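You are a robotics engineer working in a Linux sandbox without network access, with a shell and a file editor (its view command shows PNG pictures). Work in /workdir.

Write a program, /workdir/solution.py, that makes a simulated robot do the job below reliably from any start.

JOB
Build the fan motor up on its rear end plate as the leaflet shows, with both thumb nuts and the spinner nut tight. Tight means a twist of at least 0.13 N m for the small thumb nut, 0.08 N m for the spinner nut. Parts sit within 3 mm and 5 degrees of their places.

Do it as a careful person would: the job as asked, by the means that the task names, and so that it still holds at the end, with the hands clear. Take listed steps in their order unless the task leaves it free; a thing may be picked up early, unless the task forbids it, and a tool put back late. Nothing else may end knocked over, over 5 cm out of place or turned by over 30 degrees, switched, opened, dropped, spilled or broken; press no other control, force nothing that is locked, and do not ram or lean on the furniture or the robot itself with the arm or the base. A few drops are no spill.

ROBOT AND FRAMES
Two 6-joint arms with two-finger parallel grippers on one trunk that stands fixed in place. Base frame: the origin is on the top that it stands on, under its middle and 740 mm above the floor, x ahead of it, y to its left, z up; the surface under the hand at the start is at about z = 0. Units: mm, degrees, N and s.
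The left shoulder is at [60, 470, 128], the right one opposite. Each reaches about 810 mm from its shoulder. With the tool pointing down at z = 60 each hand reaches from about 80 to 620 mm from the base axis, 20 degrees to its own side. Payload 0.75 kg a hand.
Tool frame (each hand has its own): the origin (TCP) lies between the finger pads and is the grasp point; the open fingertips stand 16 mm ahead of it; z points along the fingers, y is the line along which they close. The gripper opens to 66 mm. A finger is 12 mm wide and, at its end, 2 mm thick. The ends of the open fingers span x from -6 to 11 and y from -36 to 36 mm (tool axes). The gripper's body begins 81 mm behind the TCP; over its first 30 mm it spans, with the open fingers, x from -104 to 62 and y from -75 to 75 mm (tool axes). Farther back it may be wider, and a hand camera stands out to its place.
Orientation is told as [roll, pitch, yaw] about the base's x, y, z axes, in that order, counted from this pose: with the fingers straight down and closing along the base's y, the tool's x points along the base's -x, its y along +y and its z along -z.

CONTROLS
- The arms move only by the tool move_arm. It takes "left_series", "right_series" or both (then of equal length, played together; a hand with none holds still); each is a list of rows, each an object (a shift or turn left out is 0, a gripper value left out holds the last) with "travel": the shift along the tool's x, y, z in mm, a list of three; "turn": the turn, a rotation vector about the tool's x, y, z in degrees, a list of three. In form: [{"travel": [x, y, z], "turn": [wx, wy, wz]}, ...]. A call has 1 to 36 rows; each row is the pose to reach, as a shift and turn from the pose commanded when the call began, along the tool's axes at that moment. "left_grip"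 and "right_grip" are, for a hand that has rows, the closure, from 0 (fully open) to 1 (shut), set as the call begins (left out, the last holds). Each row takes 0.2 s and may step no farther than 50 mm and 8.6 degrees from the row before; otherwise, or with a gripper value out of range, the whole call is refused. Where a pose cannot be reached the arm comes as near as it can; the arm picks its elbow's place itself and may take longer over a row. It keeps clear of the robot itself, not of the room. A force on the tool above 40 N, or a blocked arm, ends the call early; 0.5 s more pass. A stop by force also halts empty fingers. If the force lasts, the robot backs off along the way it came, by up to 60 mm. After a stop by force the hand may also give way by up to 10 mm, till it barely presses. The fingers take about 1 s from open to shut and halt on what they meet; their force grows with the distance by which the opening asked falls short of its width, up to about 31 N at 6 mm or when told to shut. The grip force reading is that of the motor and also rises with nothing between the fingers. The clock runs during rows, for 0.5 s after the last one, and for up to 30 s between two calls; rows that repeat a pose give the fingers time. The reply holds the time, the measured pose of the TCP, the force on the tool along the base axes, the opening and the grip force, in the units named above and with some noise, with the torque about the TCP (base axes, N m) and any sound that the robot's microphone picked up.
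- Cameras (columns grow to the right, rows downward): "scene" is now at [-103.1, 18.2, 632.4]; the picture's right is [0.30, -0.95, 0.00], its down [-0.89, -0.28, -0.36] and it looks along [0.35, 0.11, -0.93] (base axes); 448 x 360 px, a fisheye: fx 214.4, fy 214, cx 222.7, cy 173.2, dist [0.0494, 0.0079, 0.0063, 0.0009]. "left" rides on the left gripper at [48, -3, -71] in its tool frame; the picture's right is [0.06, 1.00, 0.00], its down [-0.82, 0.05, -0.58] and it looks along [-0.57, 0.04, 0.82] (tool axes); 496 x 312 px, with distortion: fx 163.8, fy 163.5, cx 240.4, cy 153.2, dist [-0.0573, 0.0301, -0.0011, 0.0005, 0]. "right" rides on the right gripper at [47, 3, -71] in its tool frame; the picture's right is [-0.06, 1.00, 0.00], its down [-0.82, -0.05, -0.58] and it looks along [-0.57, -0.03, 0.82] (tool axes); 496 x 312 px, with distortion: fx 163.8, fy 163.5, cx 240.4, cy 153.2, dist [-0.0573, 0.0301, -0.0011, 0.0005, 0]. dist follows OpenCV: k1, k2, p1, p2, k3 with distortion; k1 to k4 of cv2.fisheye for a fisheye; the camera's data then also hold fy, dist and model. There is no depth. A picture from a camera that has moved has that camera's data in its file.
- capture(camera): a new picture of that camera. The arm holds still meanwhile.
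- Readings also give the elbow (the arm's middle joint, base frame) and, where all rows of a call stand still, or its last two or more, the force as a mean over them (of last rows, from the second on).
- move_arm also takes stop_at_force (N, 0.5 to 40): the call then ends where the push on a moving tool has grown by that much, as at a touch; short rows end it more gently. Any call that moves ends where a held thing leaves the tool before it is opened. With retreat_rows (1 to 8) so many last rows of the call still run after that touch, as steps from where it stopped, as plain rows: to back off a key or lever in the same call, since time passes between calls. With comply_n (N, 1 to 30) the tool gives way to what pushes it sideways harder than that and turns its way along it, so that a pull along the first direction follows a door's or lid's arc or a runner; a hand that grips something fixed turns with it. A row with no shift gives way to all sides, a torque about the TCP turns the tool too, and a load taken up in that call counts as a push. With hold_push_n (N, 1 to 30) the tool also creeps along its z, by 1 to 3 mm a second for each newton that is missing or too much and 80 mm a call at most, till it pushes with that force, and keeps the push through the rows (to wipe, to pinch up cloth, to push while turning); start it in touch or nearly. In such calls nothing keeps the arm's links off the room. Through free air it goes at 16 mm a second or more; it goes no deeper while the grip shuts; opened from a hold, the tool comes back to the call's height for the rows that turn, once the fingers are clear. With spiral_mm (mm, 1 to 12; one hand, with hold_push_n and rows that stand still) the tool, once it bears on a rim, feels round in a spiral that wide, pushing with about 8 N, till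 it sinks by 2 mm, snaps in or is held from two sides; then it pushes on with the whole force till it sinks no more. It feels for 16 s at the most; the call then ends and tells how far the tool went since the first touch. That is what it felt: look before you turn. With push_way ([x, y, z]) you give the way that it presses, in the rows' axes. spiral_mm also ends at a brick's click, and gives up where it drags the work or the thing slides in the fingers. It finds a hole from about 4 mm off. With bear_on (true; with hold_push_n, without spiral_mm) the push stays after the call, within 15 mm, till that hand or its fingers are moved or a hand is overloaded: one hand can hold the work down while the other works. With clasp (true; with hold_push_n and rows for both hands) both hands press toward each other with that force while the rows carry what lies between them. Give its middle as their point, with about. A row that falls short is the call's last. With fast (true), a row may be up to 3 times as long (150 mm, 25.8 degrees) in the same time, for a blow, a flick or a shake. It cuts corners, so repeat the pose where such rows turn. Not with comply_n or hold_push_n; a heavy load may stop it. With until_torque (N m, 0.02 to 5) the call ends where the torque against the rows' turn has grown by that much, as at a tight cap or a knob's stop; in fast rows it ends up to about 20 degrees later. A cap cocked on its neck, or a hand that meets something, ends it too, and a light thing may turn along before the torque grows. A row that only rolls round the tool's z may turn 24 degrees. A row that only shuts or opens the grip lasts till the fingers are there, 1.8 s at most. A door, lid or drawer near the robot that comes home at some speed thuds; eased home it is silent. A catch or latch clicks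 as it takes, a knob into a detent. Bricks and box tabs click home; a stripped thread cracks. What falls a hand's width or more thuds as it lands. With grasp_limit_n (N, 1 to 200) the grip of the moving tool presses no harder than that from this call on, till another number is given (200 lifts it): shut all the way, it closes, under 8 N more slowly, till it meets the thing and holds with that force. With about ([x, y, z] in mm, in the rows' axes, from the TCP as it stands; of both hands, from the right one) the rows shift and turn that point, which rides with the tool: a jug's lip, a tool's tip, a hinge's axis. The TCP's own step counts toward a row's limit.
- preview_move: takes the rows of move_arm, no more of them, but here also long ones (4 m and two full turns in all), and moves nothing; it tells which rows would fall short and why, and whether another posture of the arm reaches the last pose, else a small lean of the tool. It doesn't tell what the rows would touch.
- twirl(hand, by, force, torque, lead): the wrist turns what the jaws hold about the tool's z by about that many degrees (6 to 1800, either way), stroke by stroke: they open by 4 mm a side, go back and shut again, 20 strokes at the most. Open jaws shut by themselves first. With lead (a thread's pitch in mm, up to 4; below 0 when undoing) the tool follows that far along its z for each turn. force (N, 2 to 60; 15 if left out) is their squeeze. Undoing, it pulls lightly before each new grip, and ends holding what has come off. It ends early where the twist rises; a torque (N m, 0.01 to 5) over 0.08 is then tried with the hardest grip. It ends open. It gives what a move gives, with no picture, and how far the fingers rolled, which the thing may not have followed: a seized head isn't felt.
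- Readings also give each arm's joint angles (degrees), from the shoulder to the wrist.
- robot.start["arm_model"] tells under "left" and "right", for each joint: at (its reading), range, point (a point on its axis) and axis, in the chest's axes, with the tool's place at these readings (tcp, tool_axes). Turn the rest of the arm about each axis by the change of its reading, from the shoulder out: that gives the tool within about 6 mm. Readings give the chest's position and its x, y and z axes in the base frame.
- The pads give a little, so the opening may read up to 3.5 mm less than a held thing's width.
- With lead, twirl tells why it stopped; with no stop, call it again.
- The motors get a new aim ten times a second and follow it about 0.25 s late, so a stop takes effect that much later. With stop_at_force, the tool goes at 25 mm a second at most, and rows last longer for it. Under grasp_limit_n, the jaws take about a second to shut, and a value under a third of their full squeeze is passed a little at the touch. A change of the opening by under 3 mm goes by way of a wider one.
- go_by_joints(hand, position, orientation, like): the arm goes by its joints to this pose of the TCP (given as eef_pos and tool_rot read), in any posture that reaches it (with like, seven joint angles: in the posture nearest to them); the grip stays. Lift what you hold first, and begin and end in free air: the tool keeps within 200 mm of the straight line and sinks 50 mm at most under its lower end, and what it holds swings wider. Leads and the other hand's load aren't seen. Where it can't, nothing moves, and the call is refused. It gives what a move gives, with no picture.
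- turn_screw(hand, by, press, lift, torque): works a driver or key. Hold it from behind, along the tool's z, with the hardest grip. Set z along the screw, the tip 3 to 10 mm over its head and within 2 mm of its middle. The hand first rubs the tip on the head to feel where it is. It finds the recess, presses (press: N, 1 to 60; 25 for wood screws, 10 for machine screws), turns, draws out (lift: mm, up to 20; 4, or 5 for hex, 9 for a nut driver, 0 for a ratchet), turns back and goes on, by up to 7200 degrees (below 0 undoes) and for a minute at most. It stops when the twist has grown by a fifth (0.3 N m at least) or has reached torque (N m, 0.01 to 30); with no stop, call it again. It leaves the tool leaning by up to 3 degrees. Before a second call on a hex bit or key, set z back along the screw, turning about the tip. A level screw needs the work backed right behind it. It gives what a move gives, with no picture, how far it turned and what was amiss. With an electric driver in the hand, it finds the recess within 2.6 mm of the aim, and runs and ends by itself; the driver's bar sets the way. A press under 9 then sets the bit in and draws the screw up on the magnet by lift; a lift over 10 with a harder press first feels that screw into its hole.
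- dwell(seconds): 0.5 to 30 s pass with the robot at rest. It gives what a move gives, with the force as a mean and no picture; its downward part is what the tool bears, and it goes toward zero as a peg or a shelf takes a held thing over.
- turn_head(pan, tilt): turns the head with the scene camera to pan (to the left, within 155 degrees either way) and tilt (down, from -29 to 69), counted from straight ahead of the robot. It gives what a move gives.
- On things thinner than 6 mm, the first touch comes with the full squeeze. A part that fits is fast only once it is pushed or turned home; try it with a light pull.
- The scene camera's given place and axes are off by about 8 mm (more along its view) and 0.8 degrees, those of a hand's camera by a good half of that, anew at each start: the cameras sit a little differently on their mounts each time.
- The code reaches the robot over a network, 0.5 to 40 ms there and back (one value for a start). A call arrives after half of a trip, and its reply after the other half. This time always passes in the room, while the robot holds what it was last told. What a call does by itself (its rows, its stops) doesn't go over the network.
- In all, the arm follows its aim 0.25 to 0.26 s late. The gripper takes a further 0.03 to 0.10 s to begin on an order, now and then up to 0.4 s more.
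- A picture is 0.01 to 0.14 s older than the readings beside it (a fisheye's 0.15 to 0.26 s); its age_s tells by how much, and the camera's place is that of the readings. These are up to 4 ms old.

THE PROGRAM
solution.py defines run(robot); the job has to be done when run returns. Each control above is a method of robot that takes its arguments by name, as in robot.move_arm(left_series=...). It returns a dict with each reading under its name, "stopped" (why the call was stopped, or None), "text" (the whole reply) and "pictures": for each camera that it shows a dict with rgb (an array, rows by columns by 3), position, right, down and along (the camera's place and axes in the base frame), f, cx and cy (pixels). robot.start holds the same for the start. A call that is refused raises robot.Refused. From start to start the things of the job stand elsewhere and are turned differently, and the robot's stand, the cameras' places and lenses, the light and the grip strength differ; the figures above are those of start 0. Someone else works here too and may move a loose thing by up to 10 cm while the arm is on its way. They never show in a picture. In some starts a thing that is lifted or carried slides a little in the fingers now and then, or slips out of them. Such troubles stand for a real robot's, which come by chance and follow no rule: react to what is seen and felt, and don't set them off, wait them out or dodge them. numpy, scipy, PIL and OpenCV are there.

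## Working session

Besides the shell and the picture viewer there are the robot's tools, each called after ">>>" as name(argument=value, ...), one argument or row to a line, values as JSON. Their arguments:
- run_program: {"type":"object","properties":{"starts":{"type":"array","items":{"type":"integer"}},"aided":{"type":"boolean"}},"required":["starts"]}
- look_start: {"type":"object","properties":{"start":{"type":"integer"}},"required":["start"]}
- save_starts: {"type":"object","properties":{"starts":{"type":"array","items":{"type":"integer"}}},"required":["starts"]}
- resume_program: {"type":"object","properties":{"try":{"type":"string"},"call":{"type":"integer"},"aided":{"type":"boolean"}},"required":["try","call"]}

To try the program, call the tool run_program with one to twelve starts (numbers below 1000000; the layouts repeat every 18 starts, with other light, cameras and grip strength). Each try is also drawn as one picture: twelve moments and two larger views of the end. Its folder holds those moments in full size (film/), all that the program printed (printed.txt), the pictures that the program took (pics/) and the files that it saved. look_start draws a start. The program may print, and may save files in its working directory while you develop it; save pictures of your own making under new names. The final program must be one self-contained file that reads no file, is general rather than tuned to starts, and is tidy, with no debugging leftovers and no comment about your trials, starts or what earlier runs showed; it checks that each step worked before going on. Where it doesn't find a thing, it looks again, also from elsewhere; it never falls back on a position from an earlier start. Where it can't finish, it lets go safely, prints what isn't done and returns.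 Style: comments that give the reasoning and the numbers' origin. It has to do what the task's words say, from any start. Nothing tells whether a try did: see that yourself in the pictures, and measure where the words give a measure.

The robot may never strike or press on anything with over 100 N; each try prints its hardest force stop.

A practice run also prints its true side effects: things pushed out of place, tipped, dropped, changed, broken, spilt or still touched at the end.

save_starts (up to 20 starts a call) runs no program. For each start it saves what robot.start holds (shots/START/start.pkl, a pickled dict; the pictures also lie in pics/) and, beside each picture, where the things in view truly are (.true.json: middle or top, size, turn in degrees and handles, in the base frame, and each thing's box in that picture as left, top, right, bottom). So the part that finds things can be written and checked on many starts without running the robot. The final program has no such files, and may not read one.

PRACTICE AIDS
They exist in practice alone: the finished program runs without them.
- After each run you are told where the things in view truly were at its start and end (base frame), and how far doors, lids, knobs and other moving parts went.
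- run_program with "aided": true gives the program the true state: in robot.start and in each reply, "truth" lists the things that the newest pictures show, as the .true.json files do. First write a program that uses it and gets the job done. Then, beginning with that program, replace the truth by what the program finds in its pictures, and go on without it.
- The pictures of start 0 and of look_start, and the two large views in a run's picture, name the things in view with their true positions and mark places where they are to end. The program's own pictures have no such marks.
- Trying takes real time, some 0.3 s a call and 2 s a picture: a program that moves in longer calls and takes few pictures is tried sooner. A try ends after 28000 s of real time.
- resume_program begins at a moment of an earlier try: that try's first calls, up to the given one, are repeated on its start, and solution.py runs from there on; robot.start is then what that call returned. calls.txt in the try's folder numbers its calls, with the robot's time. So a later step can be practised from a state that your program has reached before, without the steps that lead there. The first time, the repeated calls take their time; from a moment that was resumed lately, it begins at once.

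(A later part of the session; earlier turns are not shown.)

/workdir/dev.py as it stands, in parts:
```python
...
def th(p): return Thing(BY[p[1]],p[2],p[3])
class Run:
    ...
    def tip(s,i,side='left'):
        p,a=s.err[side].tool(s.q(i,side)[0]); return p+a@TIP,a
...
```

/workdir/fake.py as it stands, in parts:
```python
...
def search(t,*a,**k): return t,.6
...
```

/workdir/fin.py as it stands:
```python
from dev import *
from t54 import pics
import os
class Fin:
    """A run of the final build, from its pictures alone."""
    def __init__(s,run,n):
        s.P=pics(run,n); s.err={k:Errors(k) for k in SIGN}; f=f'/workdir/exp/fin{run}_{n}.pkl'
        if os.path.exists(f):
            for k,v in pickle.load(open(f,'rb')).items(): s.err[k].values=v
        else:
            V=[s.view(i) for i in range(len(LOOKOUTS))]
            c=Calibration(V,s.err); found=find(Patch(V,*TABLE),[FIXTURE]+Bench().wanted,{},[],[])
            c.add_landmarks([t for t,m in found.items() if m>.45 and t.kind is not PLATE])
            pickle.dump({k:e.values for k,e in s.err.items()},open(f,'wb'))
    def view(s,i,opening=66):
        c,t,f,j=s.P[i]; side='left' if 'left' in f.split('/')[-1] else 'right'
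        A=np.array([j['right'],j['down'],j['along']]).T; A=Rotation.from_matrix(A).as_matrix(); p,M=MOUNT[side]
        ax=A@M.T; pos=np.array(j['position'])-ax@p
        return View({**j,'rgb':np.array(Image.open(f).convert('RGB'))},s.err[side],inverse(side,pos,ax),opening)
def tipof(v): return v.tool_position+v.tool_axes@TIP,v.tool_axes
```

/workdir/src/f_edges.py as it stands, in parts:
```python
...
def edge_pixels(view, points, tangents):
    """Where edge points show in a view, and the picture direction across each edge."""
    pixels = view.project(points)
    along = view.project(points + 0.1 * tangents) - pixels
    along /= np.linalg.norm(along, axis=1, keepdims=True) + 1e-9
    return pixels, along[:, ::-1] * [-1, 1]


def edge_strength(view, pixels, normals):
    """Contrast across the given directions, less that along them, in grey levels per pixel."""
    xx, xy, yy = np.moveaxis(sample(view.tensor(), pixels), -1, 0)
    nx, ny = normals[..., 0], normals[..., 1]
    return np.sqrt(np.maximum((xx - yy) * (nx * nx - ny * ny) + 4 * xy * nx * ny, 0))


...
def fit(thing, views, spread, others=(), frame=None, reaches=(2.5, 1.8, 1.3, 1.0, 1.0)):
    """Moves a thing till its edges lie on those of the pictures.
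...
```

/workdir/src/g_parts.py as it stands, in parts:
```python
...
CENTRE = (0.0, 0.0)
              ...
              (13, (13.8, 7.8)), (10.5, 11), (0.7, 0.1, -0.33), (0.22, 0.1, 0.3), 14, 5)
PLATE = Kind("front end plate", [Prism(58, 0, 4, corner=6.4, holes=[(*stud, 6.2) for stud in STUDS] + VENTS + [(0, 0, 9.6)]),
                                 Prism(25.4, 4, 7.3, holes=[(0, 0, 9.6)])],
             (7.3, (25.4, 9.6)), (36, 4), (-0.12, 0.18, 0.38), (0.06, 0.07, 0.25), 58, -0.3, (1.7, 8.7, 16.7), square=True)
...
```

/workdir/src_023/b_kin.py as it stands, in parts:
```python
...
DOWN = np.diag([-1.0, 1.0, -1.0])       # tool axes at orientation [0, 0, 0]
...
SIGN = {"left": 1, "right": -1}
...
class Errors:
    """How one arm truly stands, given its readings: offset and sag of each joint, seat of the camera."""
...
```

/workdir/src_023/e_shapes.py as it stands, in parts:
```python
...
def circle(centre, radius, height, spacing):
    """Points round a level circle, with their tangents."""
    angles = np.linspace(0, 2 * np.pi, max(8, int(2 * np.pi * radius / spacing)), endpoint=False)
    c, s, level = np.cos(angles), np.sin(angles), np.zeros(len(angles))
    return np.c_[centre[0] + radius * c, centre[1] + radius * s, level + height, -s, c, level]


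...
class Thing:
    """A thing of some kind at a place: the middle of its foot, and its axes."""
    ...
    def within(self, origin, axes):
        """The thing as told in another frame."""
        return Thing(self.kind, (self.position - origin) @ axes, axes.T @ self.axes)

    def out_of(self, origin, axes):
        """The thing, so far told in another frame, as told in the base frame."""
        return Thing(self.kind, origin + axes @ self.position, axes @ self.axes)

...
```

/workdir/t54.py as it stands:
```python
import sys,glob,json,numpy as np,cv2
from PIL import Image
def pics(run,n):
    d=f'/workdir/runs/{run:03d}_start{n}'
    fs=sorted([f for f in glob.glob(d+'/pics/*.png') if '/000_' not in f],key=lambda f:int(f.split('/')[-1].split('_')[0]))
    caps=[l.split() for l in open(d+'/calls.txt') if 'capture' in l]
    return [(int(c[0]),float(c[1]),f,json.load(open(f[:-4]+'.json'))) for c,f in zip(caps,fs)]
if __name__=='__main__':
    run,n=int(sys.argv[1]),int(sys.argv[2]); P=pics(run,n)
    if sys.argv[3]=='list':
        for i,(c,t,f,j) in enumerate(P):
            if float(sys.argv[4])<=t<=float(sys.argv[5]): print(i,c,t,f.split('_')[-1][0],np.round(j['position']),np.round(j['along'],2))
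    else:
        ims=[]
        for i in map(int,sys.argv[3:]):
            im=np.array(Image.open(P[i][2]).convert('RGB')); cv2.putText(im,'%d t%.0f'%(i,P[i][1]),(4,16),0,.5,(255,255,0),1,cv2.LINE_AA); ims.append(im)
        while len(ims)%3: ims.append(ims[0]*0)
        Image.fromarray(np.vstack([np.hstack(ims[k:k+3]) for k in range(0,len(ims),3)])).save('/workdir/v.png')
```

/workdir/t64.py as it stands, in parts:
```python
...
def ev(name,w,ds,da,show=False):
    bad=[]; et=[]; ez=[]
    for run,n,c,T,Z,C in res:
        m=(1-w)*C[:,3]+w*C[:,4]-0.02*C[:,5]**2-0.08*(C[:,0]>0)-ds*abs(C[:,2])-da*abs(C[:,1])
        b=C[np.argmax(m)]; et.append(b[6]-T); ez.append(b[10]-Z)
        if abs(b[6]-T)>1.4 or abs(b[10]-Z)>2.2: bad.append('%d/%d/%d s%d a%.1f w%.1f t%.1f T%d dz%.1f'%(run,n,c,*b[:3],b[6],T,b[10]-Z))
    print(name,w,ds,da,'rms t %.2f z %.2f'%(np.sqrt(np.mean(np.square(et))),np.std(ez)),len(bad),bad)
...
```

```bash
cd /workdir; for n in 118 121; do echo == $n; python t54.py 34 $n list 600 3000 | awk '{print}' | wc -l; done; python t54.py 34 118 list 600 1200 | cut -c1-70 | head -90
```

```text
== 118
193
== 121
213
100 449 609.5 l [280. 112. 248.] [ 0.42 -0.38 -0.82]
101 451 611.8 l [166.  55. 259.] [ 0.17 -0.54 -0.83]
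102 453 613.6 l [171.  54. 127.] [ 0.17 -0.54 -0.83]
103 462 626.8 l [170.  54. 116.] [ 0.17 -0.54 -0.82]
104 464 630.4 l [302.  89. 209.] [ 0.42 -0.38 -0.82]
105 483 649.7 l [302.  88. 235.] [ 0.42 -0.38 -0.82]
106 485 654.7 l [268. 313. 259.] [ 0.25  0.51 -0.83]
107 487 656.5 l [268. 311. 125.] [ 0.24  0.51 -0.83]
108 496 669.4 l [269. 311. 117.] [ 0.25  0.51 -0.82]
109 499 676.4 l [259. 134. 206.] [ 0.42 -0.37 -0.83]
110 516 693.0 l [255. 135. 234.] [ 0.43 -0.38 -0.82]
111 518 701.0 l [214. 217. 259.] [-0.49 -0.31 -0.81]
112 520 702.9 l [216. 218. 118.] [-0.49 -0.31 -0.81]
113 527 712.1 l [216. 216. 112.] [-0.49 -0.31 -0.81]
114 531 722.0 l [342. 155. 285.] [ 0.49 -0.12 -0.87]
115 533 723.8 l [310.  18. 265.] [ 0.58  0.   -0.81]
116 535 725.7 l [250. 159. 272.] [ 0.33  0.04 -0.94]
117 537 730.3 l [286.  77. 266.] [ 0.03 -0.57 -0.82]
118 539 732.1 l [332. 179. 275.] [-0.05 -0.42 -0.91]
119 541 735.8 l [246. 246. 262.] [-0.62 -0.06 -0.79]
120 544 745.7 l [176.  88. 267.] [ 0.06  0.58 -0.81]
121 546 747.7 l [299.  29. 263.] [ 0.14  0.55 -0.82]
122 548 749.6 l [330. 204. 275.] [-0.05  0.42 -0.91]
123 551 762.9 l [200. 213. 259.] [-0.02 -0.58 -0.81]
124 553 764.7 l [197. 213. 121.] [-0.03 -0.58 -0.82]
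125 564 781.8 l [199. 212. 116.] [-0.02 -0.58 -0.81]
126 566 786.7 l [144. 207. 109.] [ 0.3  -0.48 -0.83]
127 574 797.8 l [251. 158. 274.] [ 0.33  0.03 -0.94]
128 576 799.5 l [104. 110. 277.] [ 0.57  0.21 -0.8 ]
129 578 801.3 l [130.  18. 270.] [ 0.44  0.04 -0.9 ]
130 580 804.8 l [144.  98. 263.] [ 0.31 -0.47 -0.83]
131 582 807.8 l [334. 181. 275.] [-0.05 -0.42 -0.9 ]
132 584 811.5 l [246. 245. 263.] [-0.62 -0.06 -0.78]
133 587 821.4 l [175.  86. 268.] [ 0.06  0.58 -0.81]
134 589 823.4 l [300.  32. 264.] [ 0.14  0.55 -0.82]
135 591 825.3 l [333. 204. 274.] [-0.05  0.41 -0.91]
136 594 841.4 l [205. 197. 257.] [-0.47 -0.32 -0.82]
137 596 843.2 l [205. 195. 122.] [-0.48 -0.32 -0.82]
138 604 854.5 l [206. 195. 117.] [-0.48 -0.32 -0.82]
139 609 864.5 l [250. 156. 271.] [ 0.33  0.04 -0.94]
140 611 866.4 l [126. 236. 272.] [ 0.37  0.16 -0.92]
141 613 868.2 l [106. 108. 274.] [ 0.56  0.22 -0.8 ]
142 615 870.0 l [128.  18. 268.] [ 0.44  0.04 -0.9 ]
143 617 874.7 l [334. 180. 273.] [-0.06 -0.42 -0.91]
144 619 878.5 l [245. 245. 264.] [-0.62 -0.07 -0.79]
145 622 888.4 l [177.  88. 266.] [ 0.06  0.58 -0.81]
146 624 890.3 l [300.  32. 262.] [ 0.14  0.55 -0.82]
147 626 892.3 l [333. 202. 275.] [-0.06  0.42 -0.91]
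148 629 905.4 l [200. 188. 262.] [-0.43 -0.38 -0.82]
149 631 907.1 l [201. 191. 123.] [-0.44 -0.39 -0.81]
150 640 920.2 l [199. 187. 115.] [-0.44 -0.38 -0.81]
151 642 925.7 l [134. 176. 108.] [ 0.02 -0.56 -0.82]
152 650 938.0 l [252. 158. 274.] [ 0.32  0.03 -0.95]
153 652 939.9 l [126. 237. 270.] [ 0.37  0.15 -0.92]
154 654 941.7 l [104. 109. 275.] [ 0.57  0.21 -0.8 ]
155 656 943.4 l [130.  18. 270.] [ 0.44  0.04 -0.9 ]
156 658 947.0 l [147.  96. 263.] [ 0.31 -0.46 -0.83]
157 660 950.0 l [334. 181. 276.] [-0.05 -0.42 -0.9 ]
158 662 953.7 l [245. 244. 259.] [-0.62 -0.07 -0.78]
159 665 963.6 l [176.  87. 267.] [ 0.06  0.58 -0.81]
160 667 965.6 l [299.  28. 262.] [ 0.14  0.55 -0.82]
161 670 979.3 l [136. 174. 259.] [ 0.02 -0.57 -0.82]
162 672 981.1 l [140. 175. 123.] [ 0.03 -0.57 -0.82]
163 679 990.3 l [138. 173. 118.] [ 0.03 -0.57 -0.82]
164 681 994.1 l [311. 127. 254.] [ 0.02 -0.57 -0.82]
165 725 1043.0 l [311. 128. 256.] [ 0.02 -0.58 -0.82]
166 772 1104.4 l [253. 157. 270.] [ 0.32  0.04 -0.95]
167 774 1106.3 l [128. 235. 270.] [ 0.37  0.15 -0.92]
168 776 1108.1 l [104. 109. 275.] [ 0.56  0.22 -0.8 ]
169 778 1109.8 l [129.  17. 268.] [ 0.44  0.04 -0.9 ]
170 780 1114.6 l [334. 181. 274.] [-0.06 -0.42 -0.91]
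171 782 1118.4 l [247. 245. 264.] [-0.62 -0.07 -0.79]
172 785 1128.3 l [175.  88. 267.] [ 0.05  0.58 -0.81]
173 787 1130.2 l [300.  29. 264.] [ 0.15  0.55 -0.82]
174 789 1132.2 l [331. 203. 276.] [-0.05  0.41 -0.91]
175 792 1138.7 l [268.  78. 250.] [ 0.56  0.04 -0.83]
176 794 1144.4 l [213. 436. 293.] [ 0.57  0.02 -0.82]
177 796 1146.2 l [348. 416. 283.] [ 0.43  0.02 -0.9 ]
178 798 1148.2 l [335. 261. 260.] [ 0.56  0.18 -0.81]
179 800 1150.1 l [342. 154. 281.] [ 0.49 -0.11 -0.86]
180 802 1151.9 l [312.  20. 264.] [ 0.58  0.01 -0.81]
181 804 1153.6 l [245.  17. 282.] [ 0.41  0.05 -0.91]
182 806 1155.6 l [250. 158. 272.] [ 0.33  0.03 -0.94]
183 808 1157.5 l [219. 291. 276.] [ 0.62  0.11 -0.77]
184 810 1159.5 l [125. 234. 271.] [ 0.37  0.15 -0.92]
185 812 1161.2 l [109. 108. 277.] [ 0.56  0.22 -0.8 ]
186 814 1163.0 l [129.  17. 269.] [ 0.44  0.04 -0.9 ]
187 816 1166.6 l [144.  98. 263.] [ 0.31 -0.47 -0.83]
188 818 1168.7 l [289.  79. 265.] [ 0.02 -0.57 -0.82]
189 820 1170.5 l [334. 182. 271.] [-0.05 -0.42 -0.9 ]
```

```bash
cd /workdir; python t54.py 34 118 112 113 124 125 137 150 162 163 164 165 166 175; cp v.png v118.png; python t54.py 34 121 list 600 3000 | awk '$0 !~ / r /' | sed 's/  */ /g' | cut -c1-60 | awk 'NR<=75' ; sed -n '725,773p' runs/034_start118/calls.txt | awk '{printf "%s ",$2}'
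```

```text
86 447 601.1 l [156. -47. 123.] [ 0.12 -0.58 -0.81]
87 458 617.7 l [154. -45. 110.] [ 0.12 -0.58 -0.81]
88 460 621.2 l [250. 39. 209.] [ 0.4 -0.43 -0.81]
89 483 642.0 l [248. 37. 231.] [ 0.39 -0.43 -0.81]
90 485 645.7 l [ 69. -24. 252.] [ 0.11 -0.57 -0.81]
91 487 647.5 l [ 71. -21. 131.] [ 0.12 -0.58 -0.81]
92 494 656.6 l [ 70. -23. 113.] [ 0.12 -0.57 -0.81]
93 496 661.2 l [200. 81. 208.] [ 0.39 -0.44 -0.81]
94 519 685.4 l [201. 82. 233.] [ 0.39 -0.43 -0.81]
95 521 689.9 l [357. 377. 255.] [-0. -0.62 -0.78]
96 523 691.6 l [358. 377. 117.] [ 0. -0.61 -0.79]
97 534 708.4 l [358. 376. 112.] [ 0.01 -0.61 -0.79]
98 538 716.4 l [241. 17. 286.] [ 0.39 -0.03 -0.92]
99 540 718.3 l [249. 154. 274.] [ 0.32 -0.04 -0.95]
100 542 720.7 l [123. 15. 270.] [ 0.42 -0.03 -0.91]
101 544 724.4 l [143. 95. 264.] [ 0.26 -0.52 -0.81]
102 546 726.5 l [286. 73. 262.] [-0.03 -0.61 -0.79]
103 549 733.6 l [293. 22. 265.] [ 0.17 0.51 -0.84]
107 559 761.1 l [300. 80. 274.] [ 0.08 0.08 -0.99]
108 561 762.8 l [309. 89. 143.] [ 0.08 0.09 -0.99]
109 569 773.8 l [302. 82. 137.] [ 0.09 0.09 -0.99]
110 572 780.8 l [281. 358. 108.] [ 0.51 -0.32 -0.8 ]
111 582 794.5 l [339. 149. 279.] [ 0.49 -0.18 -0.85]
112 584 796.3 l [309. 17. 262.] [ 0.57 -0.06 -0.82]
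113 586 798.0 l [240. 14. 285.] [ 0.4 -0.03 -0.92]
114 588 799.9 l [249. 155. 276.] [ 0.32 -0.04 -0.95]
115 590 804.5 l [286. 70. 261.] [-0.02 -0.61 -0.8 ]
116 592 806.2 l [332. 174. 271.] [-0.09 -0.45 -0.89]
117 595 813.8 l [169. 82. 273.] [ 0.07 0.53 -0.84]
118 597 815.8 l [291. 26. 266.] [ 0.17 0.5 -0.85]
120 603 830.7 l [284. 355. 256.] [ 0.49 -0.32 -0.81]
121 605 832.4 l [282. 355. 119.] [ 0.5 -0.31 -0.81]
122 614 845.5 l [281. 354. 114.] [ 0.51 -0.31 -0.8 ]
123 616 850.1 l [210. 27. 254.] [ 0.55 -0.02 -0.83]
124 672 916.6 l [214. 28. 257.] [ 0.56 -0.02 -0.83]
125 708 953.0 l [211. 30. 255.] [ 0.55 -0.02 -0.83]
126 758 1011.5 l [209. 26. 254.] [ 0.56 -0.02 -0.83]
127 794 1055.3 l [208. 28. 254.] [ 0.59 -0.03 -0.81]
128 832 1106.0 l [277. 356. 104.] [ 0.55 -0.34 -0.77]
129 840 1118.8 l [300. 297. 261.] [ 0.29 0.46 -0.84]
130 842 1120.5 l [300. 297. 120.] [ 0.27 0.47 -0.84]
131 852 1135.4 l [300. 297. 117.] [ 0.27 0.48 -0.83]
132 855 1143.5 l [255. 74. 251.] [-0.02 -0.6 -0.8 ]
133 902 1199.8 l [258. 75. 254.] [-0.02 -0.61 -0.79]
134 954 1263.4 l [259. 73. 249.] [-0.02 -0.6 -0.8 ]
135 991 1301.7 l [262. 71. 250.] [-0.06 -0.58 -0.81]
136 1039 1357.4 l [268. 79. 252.] [-0.08 -0.62 -0.78]
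137 1076 1406.4 l [279. 366. 106.] [ 0.51 -0.38 -0.78]
138 1083 1415.7 l [280. 354. 256.] [ 0.5 -0.32 -0.8 ]
139 1085 1417.5 l [283. 353. 117.] [ 0.51 -0.31 -0.8 ]
140 1094 1431.0 l [281. 355. 114.] [ 0.51 -0.32 -0.8 ]
141 1096 1435.6 l [254. 73. 251.] [-0.02 -0.61 -0.8 ]
142 1133 1481.1 l [258. 74. 248.] [-0.03 -0.59 -0.81]
143 1174 1528.3 l [258. 72. 249.] [-0.03 -0.58 -0.81]
144 1213 1571.6 l [257. 71. 252.] [-0.03 -0.59 -0.81]
145 1254 1613.9 l [253. 69. 257.] [-0.01 -0.56 -0.83]
146 1298 1672.7 l [284. 353. 110.] [ 0.47 -0.27 -0.84]
147 1307 1687.3 l [299. 296. 263.] [ 0.29 0.46 -0.84]
148 1309 1689.3 l [302. 296. 122.] [ 0.27 0.47 -0.84]
149 1317 1700.2 l [300. 296. 118.] [ 0.28 0.47 -0.84]
150 1319 1705.0 l [214. 28. 257.] [ 0.56 -0.02 -0.83]
151 1363 1753.3 l [209. 27. 255.] [ 0.55 -0.02 -0.84]
152 1399 1798.1 l [212. 27. 254.] [ 0.56 -0.03 -0.83]
153 1438 1842.8 l [211. 27. 252.] [ 0.57 -0.03 -0.82]
154 1481 1887.7 l [212. 28. 252.] [ 0.59 -0.02 -0.81]
155 1523 1940.1 l [278. 359. 103.] [ 0.54 -0.33 -0.77]
156 1531 1950.2 l [281. 353. 257.] [ 0.5 -0.32 -0.8 ]
157 1533 1951.9 l [283. 355. 120.] [ 0.51 -0.3 -0.8 ]
158 1542 1964.8 l [283. 353. 115.] [ 0.52 -0.3 -0.8 ]
159 1544 1969.4 l [215. 27. 256.] [ 0.55 -0.02 -0.84]
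160 1591 2028.2 l [211. 26. 253.] [ 0.55 -0.02 -0.83]
161 1631 2075.8 l [208. 26. 254.] [ 0.55 -0.02 -0.83]
162 1665 2115.8 l [213. 27. 254.] [ 0.56 -0.02 -0.83]
163 1713 2174.4 l [214. 27. 255.] [ 0.56 -0.02 -0.83]
164 1753 2225.3 l [280. 357. 106.] [ 0.53 -0.32 -0.79]
1043.0 1045.1 1047.0 1047.8 1048.5 1049.2 1050.0 1050.7 1051.4 1052.1 1052.9 1053.6 1054.3 1055.0 1055.8 1056.5 1057.2 1058.0 1058.7 1060.7 1062.6 1064.5 1066.5 1068.5 1069.2 1070.0 1070.7 1071.4 1072.1 1074.2 1076.1 1078.0 1079.9 1081.9 1082.6 1083.3 1085.3 1087.2 1089.2 1091.1 1091.8 1092.6 1094.0 1095.2 1099.1 1100.2 1104.3 1104.4 1106.3 
```

View /workdir/v118.png

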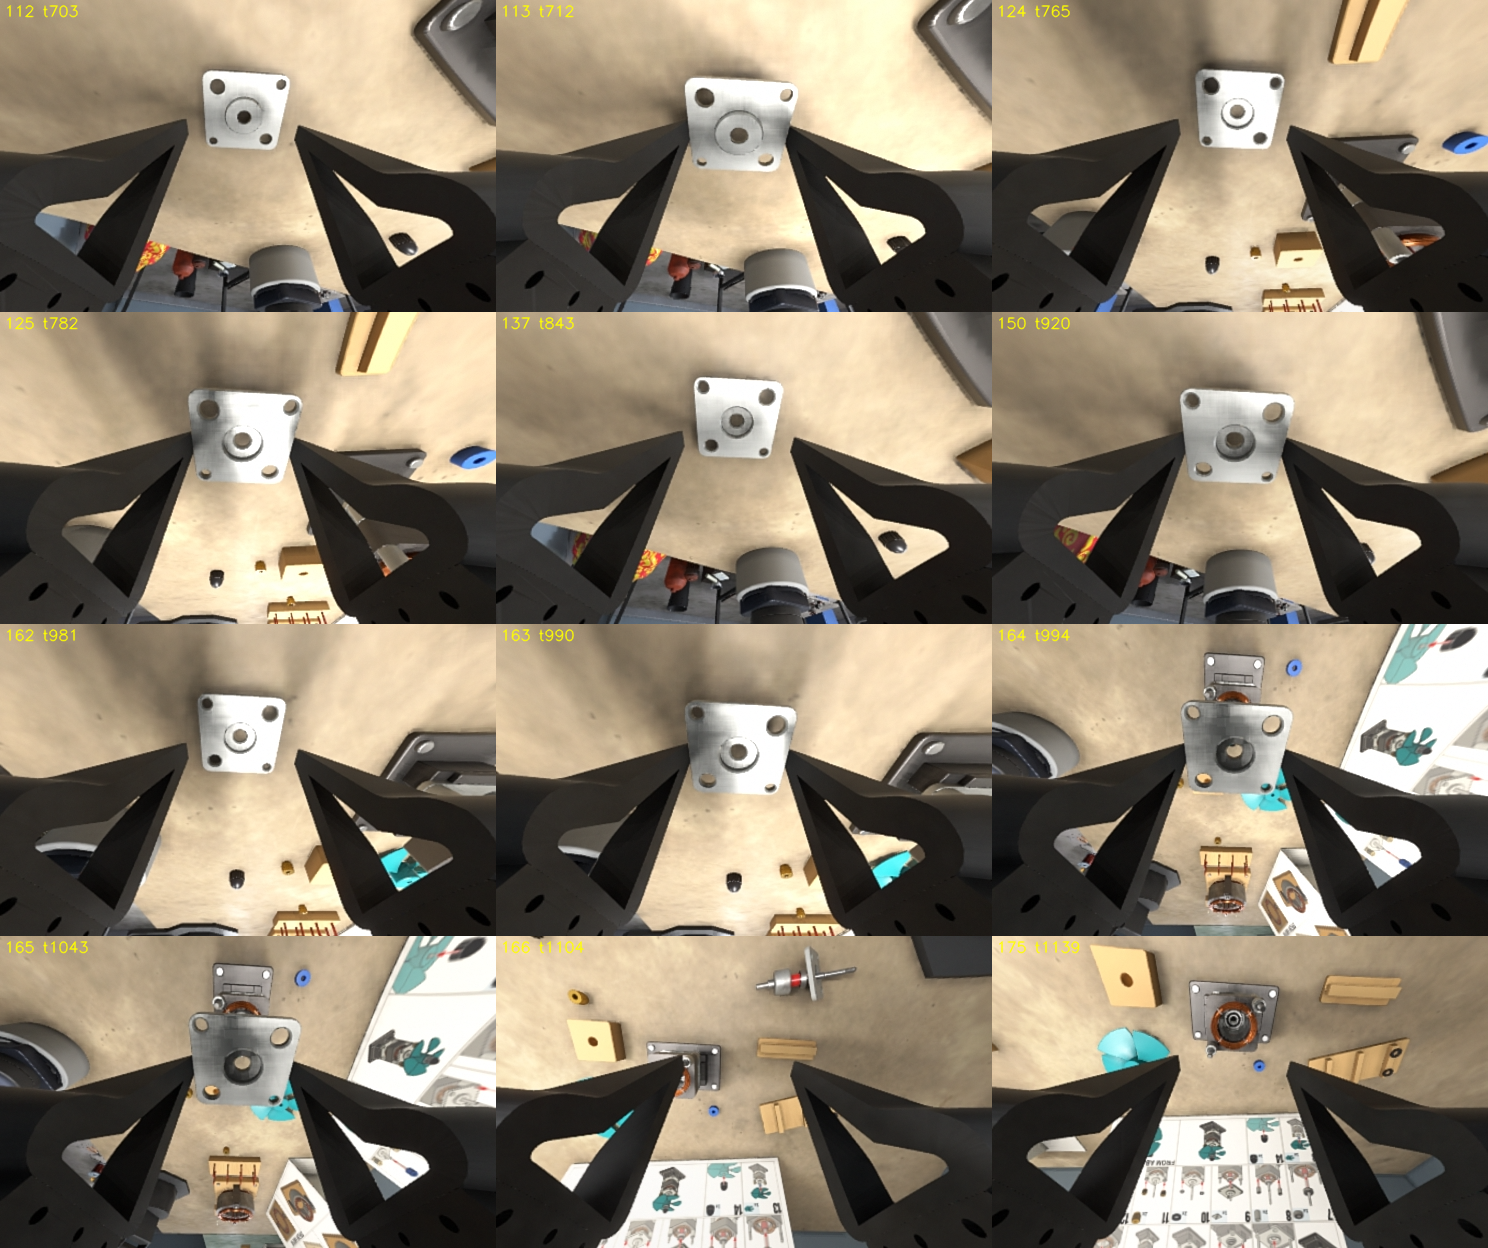

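```bash
cd /workdir; python t54.py 34 121 96 97 107 108 110 121 122 123 124 127 130 132
```

```text
(no output)
```

View /workdir/v.png

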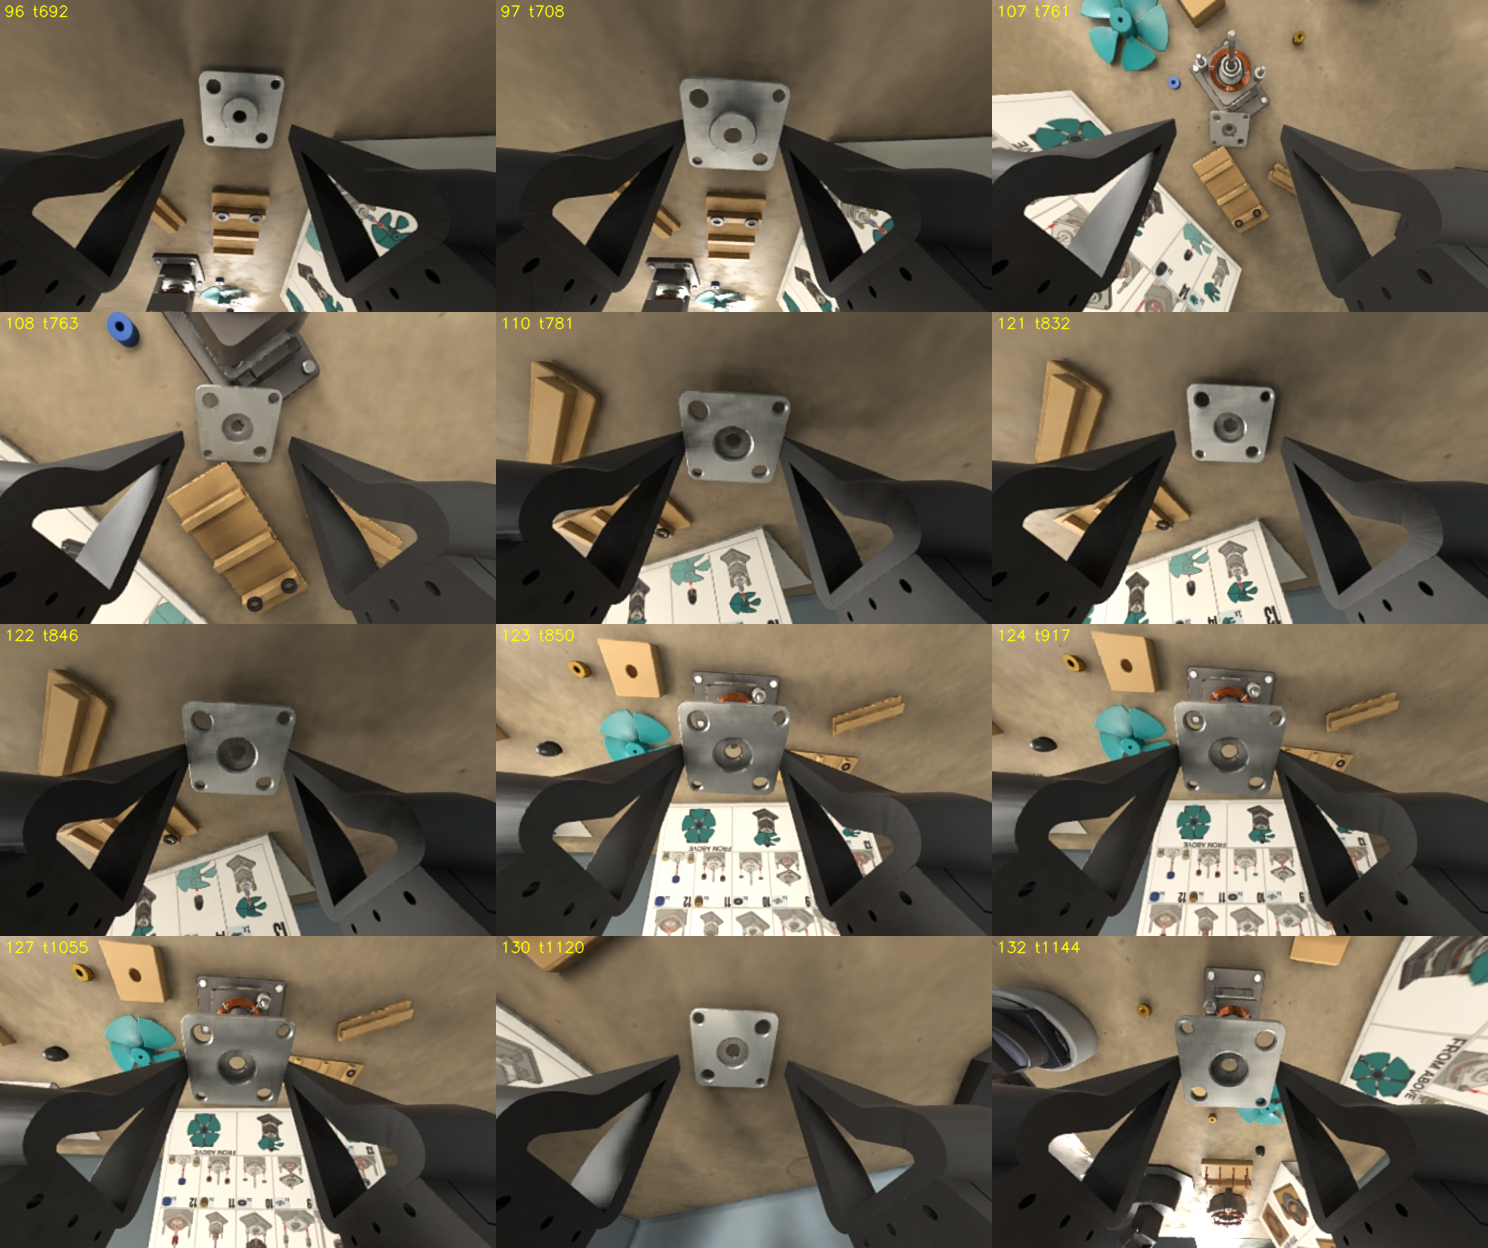

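```bash
cd /workdir; cat src/i_room.py; sed -n 1,75p src/b_kin.py; cat > t66.py <<'EOF'
from fin import *
def sc(t,v,d,z):
    c=circle(CENTRE,d/2,z,1.0); P=c[:,:3]@t.axes.T+t.position; T=c[:,3:]@t.axes.T
    s=edge_strength(v,*edge_pixels(v,P,T)); return np.mean(s/(s+6))
def report(name,t,v):
    print(name,'boss %.2f'%max(sc(t,v,25.4,z) for z in (6.8,7.3,7.8)),'top',' '.join('%.2f'%sc(t,v,d,4) for d in (20,21,22,23,24)),'z %.1f'%t.within(*tipof(v)).position[2],flush=True)
if sys.argv[1]=='up':
    import re
    for d in sorted(glob.glob('runs/03[01]_start*')):
        run,n=map(int,re.findall(r'\d+',d)); R=Run(run,n); k=0
        for t,c,a in R.notes:
            if t=='held' and a[0][1]=='front end plate' and R.calls[c][1]['camera']=='left' and k<2:
                k+=1; report('%d/%d/%d'%(run,n,c),th(a[4]).out_of(*R.tip(c)),R.view(c))
else:
    for n,ids in [(118,(113,125,138,150,163,164,165)),(121,(97,110,122,123,124,131,132,140,149,158))]:
        P=pics(34,n); F=Fin.__new__(Fin); F.P=P; F.err={k:Errors(k) for k in SIGN}
        for i in ids:
            v=F.view(i,58); tip,ax=tipof(v); t=Thing(PLATE,(0,0,-.3),DOWN).out_of(tip,ax)
            t=search(t,[v],8,[(0,0,0),(0,0,90)])[0]; t=fit(t,[v],[2,2,2,2,2,2])[0]; report('%d:%d'%(n,i),t,v)
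EOF
timeout 60 python t66.py up > o0.txt & timeout 60 python t66.py down; wait; cat o0.txt
```

```text
# ---------------------------------------------------------------- clearances

def box(x, y, z):
    return np.array([(a, b, c) for a in x for b in y for c in z], float)


# The hand's outline, counted from the middle between the fingertips. A finger (y from its pad) is
# measured from pictures; the body is as the robot's data give it.
FINGER = hull(np.array([(x, y, z) for xs, ys, z in [((-6, 6), (0, 2), 0.5), ((-18, 13), (3, 18), -35),
                                                    ((-28, 26), (5, 28), -58), ((-28, 26), (5, 28), -96)]
                        for x in xs for y in ys], float))
BODY_CORNERS = np.array([box((-30, 26), (-76, 76), (-150, -88)), box((-108, 0), (-30, 30), (-160, -94)),
                         box((20, 66), (-15, 15), (-105, -88)), box((41, 66), (-15, 15), (-105, -70)),
                         box((-40, 40), (-40, 40), (-260, -120))])
BODY = [hull(corners) for corners in BODY_CORNERS]


def clearance(tip, axes, opening, cloud):
    """How near the hand comes to a cloud of points (below 0: it would hit one)."""
    local = (cloud - tip) @ axes
    local = local[(abs(local[:, :2]) < 150).all(1) & (local[:, 2] < 40)]
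    if not len(local):
        return 40.0
    mirrored = np.c_[local[:, 0], abs(local[:, 1]) - opening / 2, local[:, 2]]
    return min(40.0, *[(points @ normals.T - offsets).max(1).min()
                       for points, (normals, offsets) in [(mirrored, FINGER)] + [(local, body) for body in BODY]])


def post(x, y, radius, top):
    return np.vstack([circle((x, y), radius, z, 10.0)[:, :3] for z in np.arange(top, 0, -15.0)])


# The robot's own mast and the feet of its arms.
OWN_PARTS = np.vstack([post(0, 0, 60, 12), post(0, 0, 45, 45), post(0, 0, 30, 450)]
                      + [post(60, y, 110, 20) for y in (-470, 470)]
                      + [post(60, y, 60, 170) for y in (-470, 470)])


# ---------------------------------------------------------------- kinematics

DOWN = np.diag([-1.0, 1.0, -1.0])       # tool axes at orientation [0, 0, 0]
# Link lengths, from robot.start["arm_model"].
UPPER_ARM = np.array([59.55, 0.0, 300.0])
FOREARM = 300.0
HAND = 200.0
TIP = np.array([3.3, 0.45, 16.0])       # the middle between the fingertips, in the tool frame
FULL_OPENING = 66.0
SIGN = {"left": 1, "right": -1}


def turn(vector):
    """Rotation matrix of a rotation vector in degrees."""
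    return Rotation.from_rotvec(vector, degrees=True).as_matrix()


def turn_between(a, b):
    """Rotation vector in degrees (outer frame) that takes the axes a to b."""
    return Rotation.from_matrix(b @ a.T).as_rotvec(degrees=True)


def about_y(angle):
    c, s = np.cos(np.radians(angle)), np.sin(np.radians(angle))
    return np.array([[c, 0, s], [0, 1, 0], [-s, 0, c]])


def about_z(angle):
    c, s = np.cos(np.radians(angle)), np.sin(np.radians(angle))
    return np.array([[c, -s, 0], [s, c, 0], [0, 0, 1]])


def tool_axes(yaw, pitch=0.0, roll=0.0):
    return Rotation.from_euler("xyz", [roll, pitch, yaw], degrees=True).as_matrix() @ DOWN


def wrap(angle, period=360.0):
    return (angle + period / 2) % period - period / 2


def shoulder(side):
    return np.array([60.0, 470.0 * SIGN[side], 128.0])


def forward(side, q):
    """Tool position and axes for six joint angles."""
    s = SIGN[side]
    axes = about_z(-s * q[0]) @ about_y(q[1])
    elbow = shoulder(side) + axes @ UPPER_ARM
    axes = axes @ about_y(q[2])
    wrist = elbow + axes[:, 2] * FOREARM
    axes = axes @ about_z(-s * q[3]) @ about_y(q[4]) @ about_z(-s * q[5])
    return wrist + axes[:, 2] * HAND, axes


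def inverse(side, position, axes):
    """Joint angles, elbow up. Beyond its reach the arm comes out straight."""
    s = SIGN[side]
    wrist = position - axes[:, 2] * HAND - shoulder(side)
    span, upper = np.linalg.norm(wrist), np.linalg.norm(UPPER_ARM)
    crank = np.arctan2(UPPER_ARM[0], UPPER_ARM[2])
    lift = np.arccos(np.clip((upper**2 + span**2 - FOREARM**2) / (2 * upper * span), -1, 1))
    bend = np.arccos(np.clip((span**2 - upper**2 - FOREARM**2) / (2 * upper * FOREARM), -1, 1))
    swing, q1, q2 = np.degrees([np.arctan2(wrist[1], wrist[0]),
                                np.arctan2(np.hypot(*wrist[:2]), wrist[2]) - lift - crank,
                                bend + crank])
    m = (about_z(swing) @ about_y(q1 + q2)).T @ axes
    q3, q4, q5 = np.degrees([np.arctan2(m[1, 2], m[0, 2]), np.arccos(m[2, 2]),
                             np.arctan2(m[2, 1], -m[2, 0])])
    return np.array([-s * swing, q1, q2, -s * q3, q4, -s * q5])


def gravity(side, q):
118:113 boss 0.61 top 0.13 0.18 0.24 0.31 0.37 z 1.5
118:125 boss 0.32 top 0.47 0.55 0.61 0.65 0.64 z 1.6
118:138 boss 0.37 top 0.28 0.46 0.59 0.62 0.69 z 1.8
118:150 boss 0.33 top 0.36 0.49 0.61 0.69 0.74 z 1.4
118:163 boss 0.33 top 0.46 0.51 0.62 0.62 0.62 z 2.8
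118:164 boss 0.46 top 0.44 0.57 0.66 0.72 0.71 z 2.9
118:165 boss 0.41 top 0.44 0.57 0.68 0.73 0.71 z 2.5
121:97 boss 0.59 top 0.12 0.14 0.22 0.31 0.39 z 1.9
121:110 boss 0.38 top 0.55 0.59 0.66 0.69 0.63 z 1.8
121:122 boss 0.45 top 0.46 0.60 0.72 0.76 0.72 z 1.8
121:123 boss 0.35 top 0.38 0.52 0.63 0.66 0.57 z 2.4
121:124 boss 0.32 top 0.41 0.54 0.60 0.60 0.53 z 2.1
121:131 boss 0.46 top 0.39 0.56 0.72 0.73 0.63 z 2.8
121:132 boss 0.43 top 0.48 0.68 0.79 0.83 0.79 z 2.6
121:140 boss 0.44 top 0.47 0.62 0.75 0.78 0.73 z 2.4
121:149 boss 0.50 top 0.43 0.54 0.72 0.75 0.66 z 2.5
121:158 boss 0.44 top 0.52 0.65 0.76 0.78 0.73 z 2.8
30/0/101 boss 0.59 top 0.03 0.04 0.04 0.04 0.15 z 0.1
30/0/103 boss 0.42 top 0.11 0.19 0.26 0.37 0.46 z 0.1
30/10/102 boss 0.60 top 0.10 0.12 0.24 0.33 0.41 z 0.1
30/10/104 boss 0.51 top 0.06 0.07 0.18 0.25 0.31 z 0.0
30/15/526 boss 0.48 top 0.08 0.08 0.11 0.20 0.28 z -0.5
30/15/528 boss 0.51 top 0.09 0.11 0.15 0.24 0.32 z -0.3
30/16/103 boss 0.54 top 0.10 0.15 0.20 0.25 0.30 z 1.3
30/16/105 boss 0.44 top 0.06 0.13 0.19 0.25 0.29 z 1.5
30/17/100 boss 0.72 top 0.18 0.27 0.36 0.41 0.47 z 0.8
30/17/102 boss 0.62 top 0.16 0.24 0.31 0.37 0.43 z 1.0
30/2/539 boss 0.51 top 0.14 0.16 0.17 0.17 0.22 z 2.3
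30/2/541 boss 0.60 top 0.03 0.04 0.08 0.20 0.32 z 2.4
30/7/574 boss 0.55 top 0.05 0.10 0.18 0.25 0.30 z -0.6
30/7/614 boss 0.57 top 0.14 0.20 0.32 0.38 0.43 z -0.5
30/8/508 boss 0.59 top 0.13 0.18 0.26 0.33 0.38 z -0.3
30/8/510 boss 0.46 top 0.08 0.09 0.18 0.24 0.29 z -0.3
31/17/100 boss 0.73 top 0.18 0.27 0.36 0.41 0.47 z 1.1
31/17/102 boss 0.64 top 0.15 0.23 0.30 0.35 0.41 z 1.0
31/37/103 boss 0.56 top 0.10 0.17 0.26 0.32 0.33 z 0.1
31/37/106 boss 0.49 top 0.05 0.15 0.26 0.32 0.39 z 0.3
31/39/470 boss 0.62 top 0.06 0.05 0.06 0.10 0.23 z 3.0
31/39/473 boss 0.65 top 0.09 0.08 0.08 0.14 0.30 z 2.9
31/40/104 boss 0.56 top 0.11 0.19 0.26 0.33 0.39 z 0.2
31/40/107 boss 0.55 top 0.11 0.16 0.23 0.31 0.39 z 0.0
31/45/105 boss 0.54 top 0.09 0.16 0.24 0.32 0.38 z 0.1
31/45/107 boss 0.44 top 0.03 0.08 0.16 0.23 0.29 z -0.1
31/49/591 boss 0.56 top 0.23 0.23 0.28 0.32 0.42 z -0.3
31/49/593 boss 0.50 top 0.11 0.13 0.19 0.32 0.35 z 2.8
31/50/104 boss 0.60 top 0.10 0.16 0.27 0.34 0.41 z 0.8
31/50/106 boss 0.53 top 0.12 0.16 0.23 0.32 0.39 z 0.7
31/6/107 boss 0.46 top 0.13 0.17 0.24 0.29 0.35 z -0.3
31/6/109 boss 0.65 top 0.15 0.23 0.31 0.36 0.40 z -0.5
```

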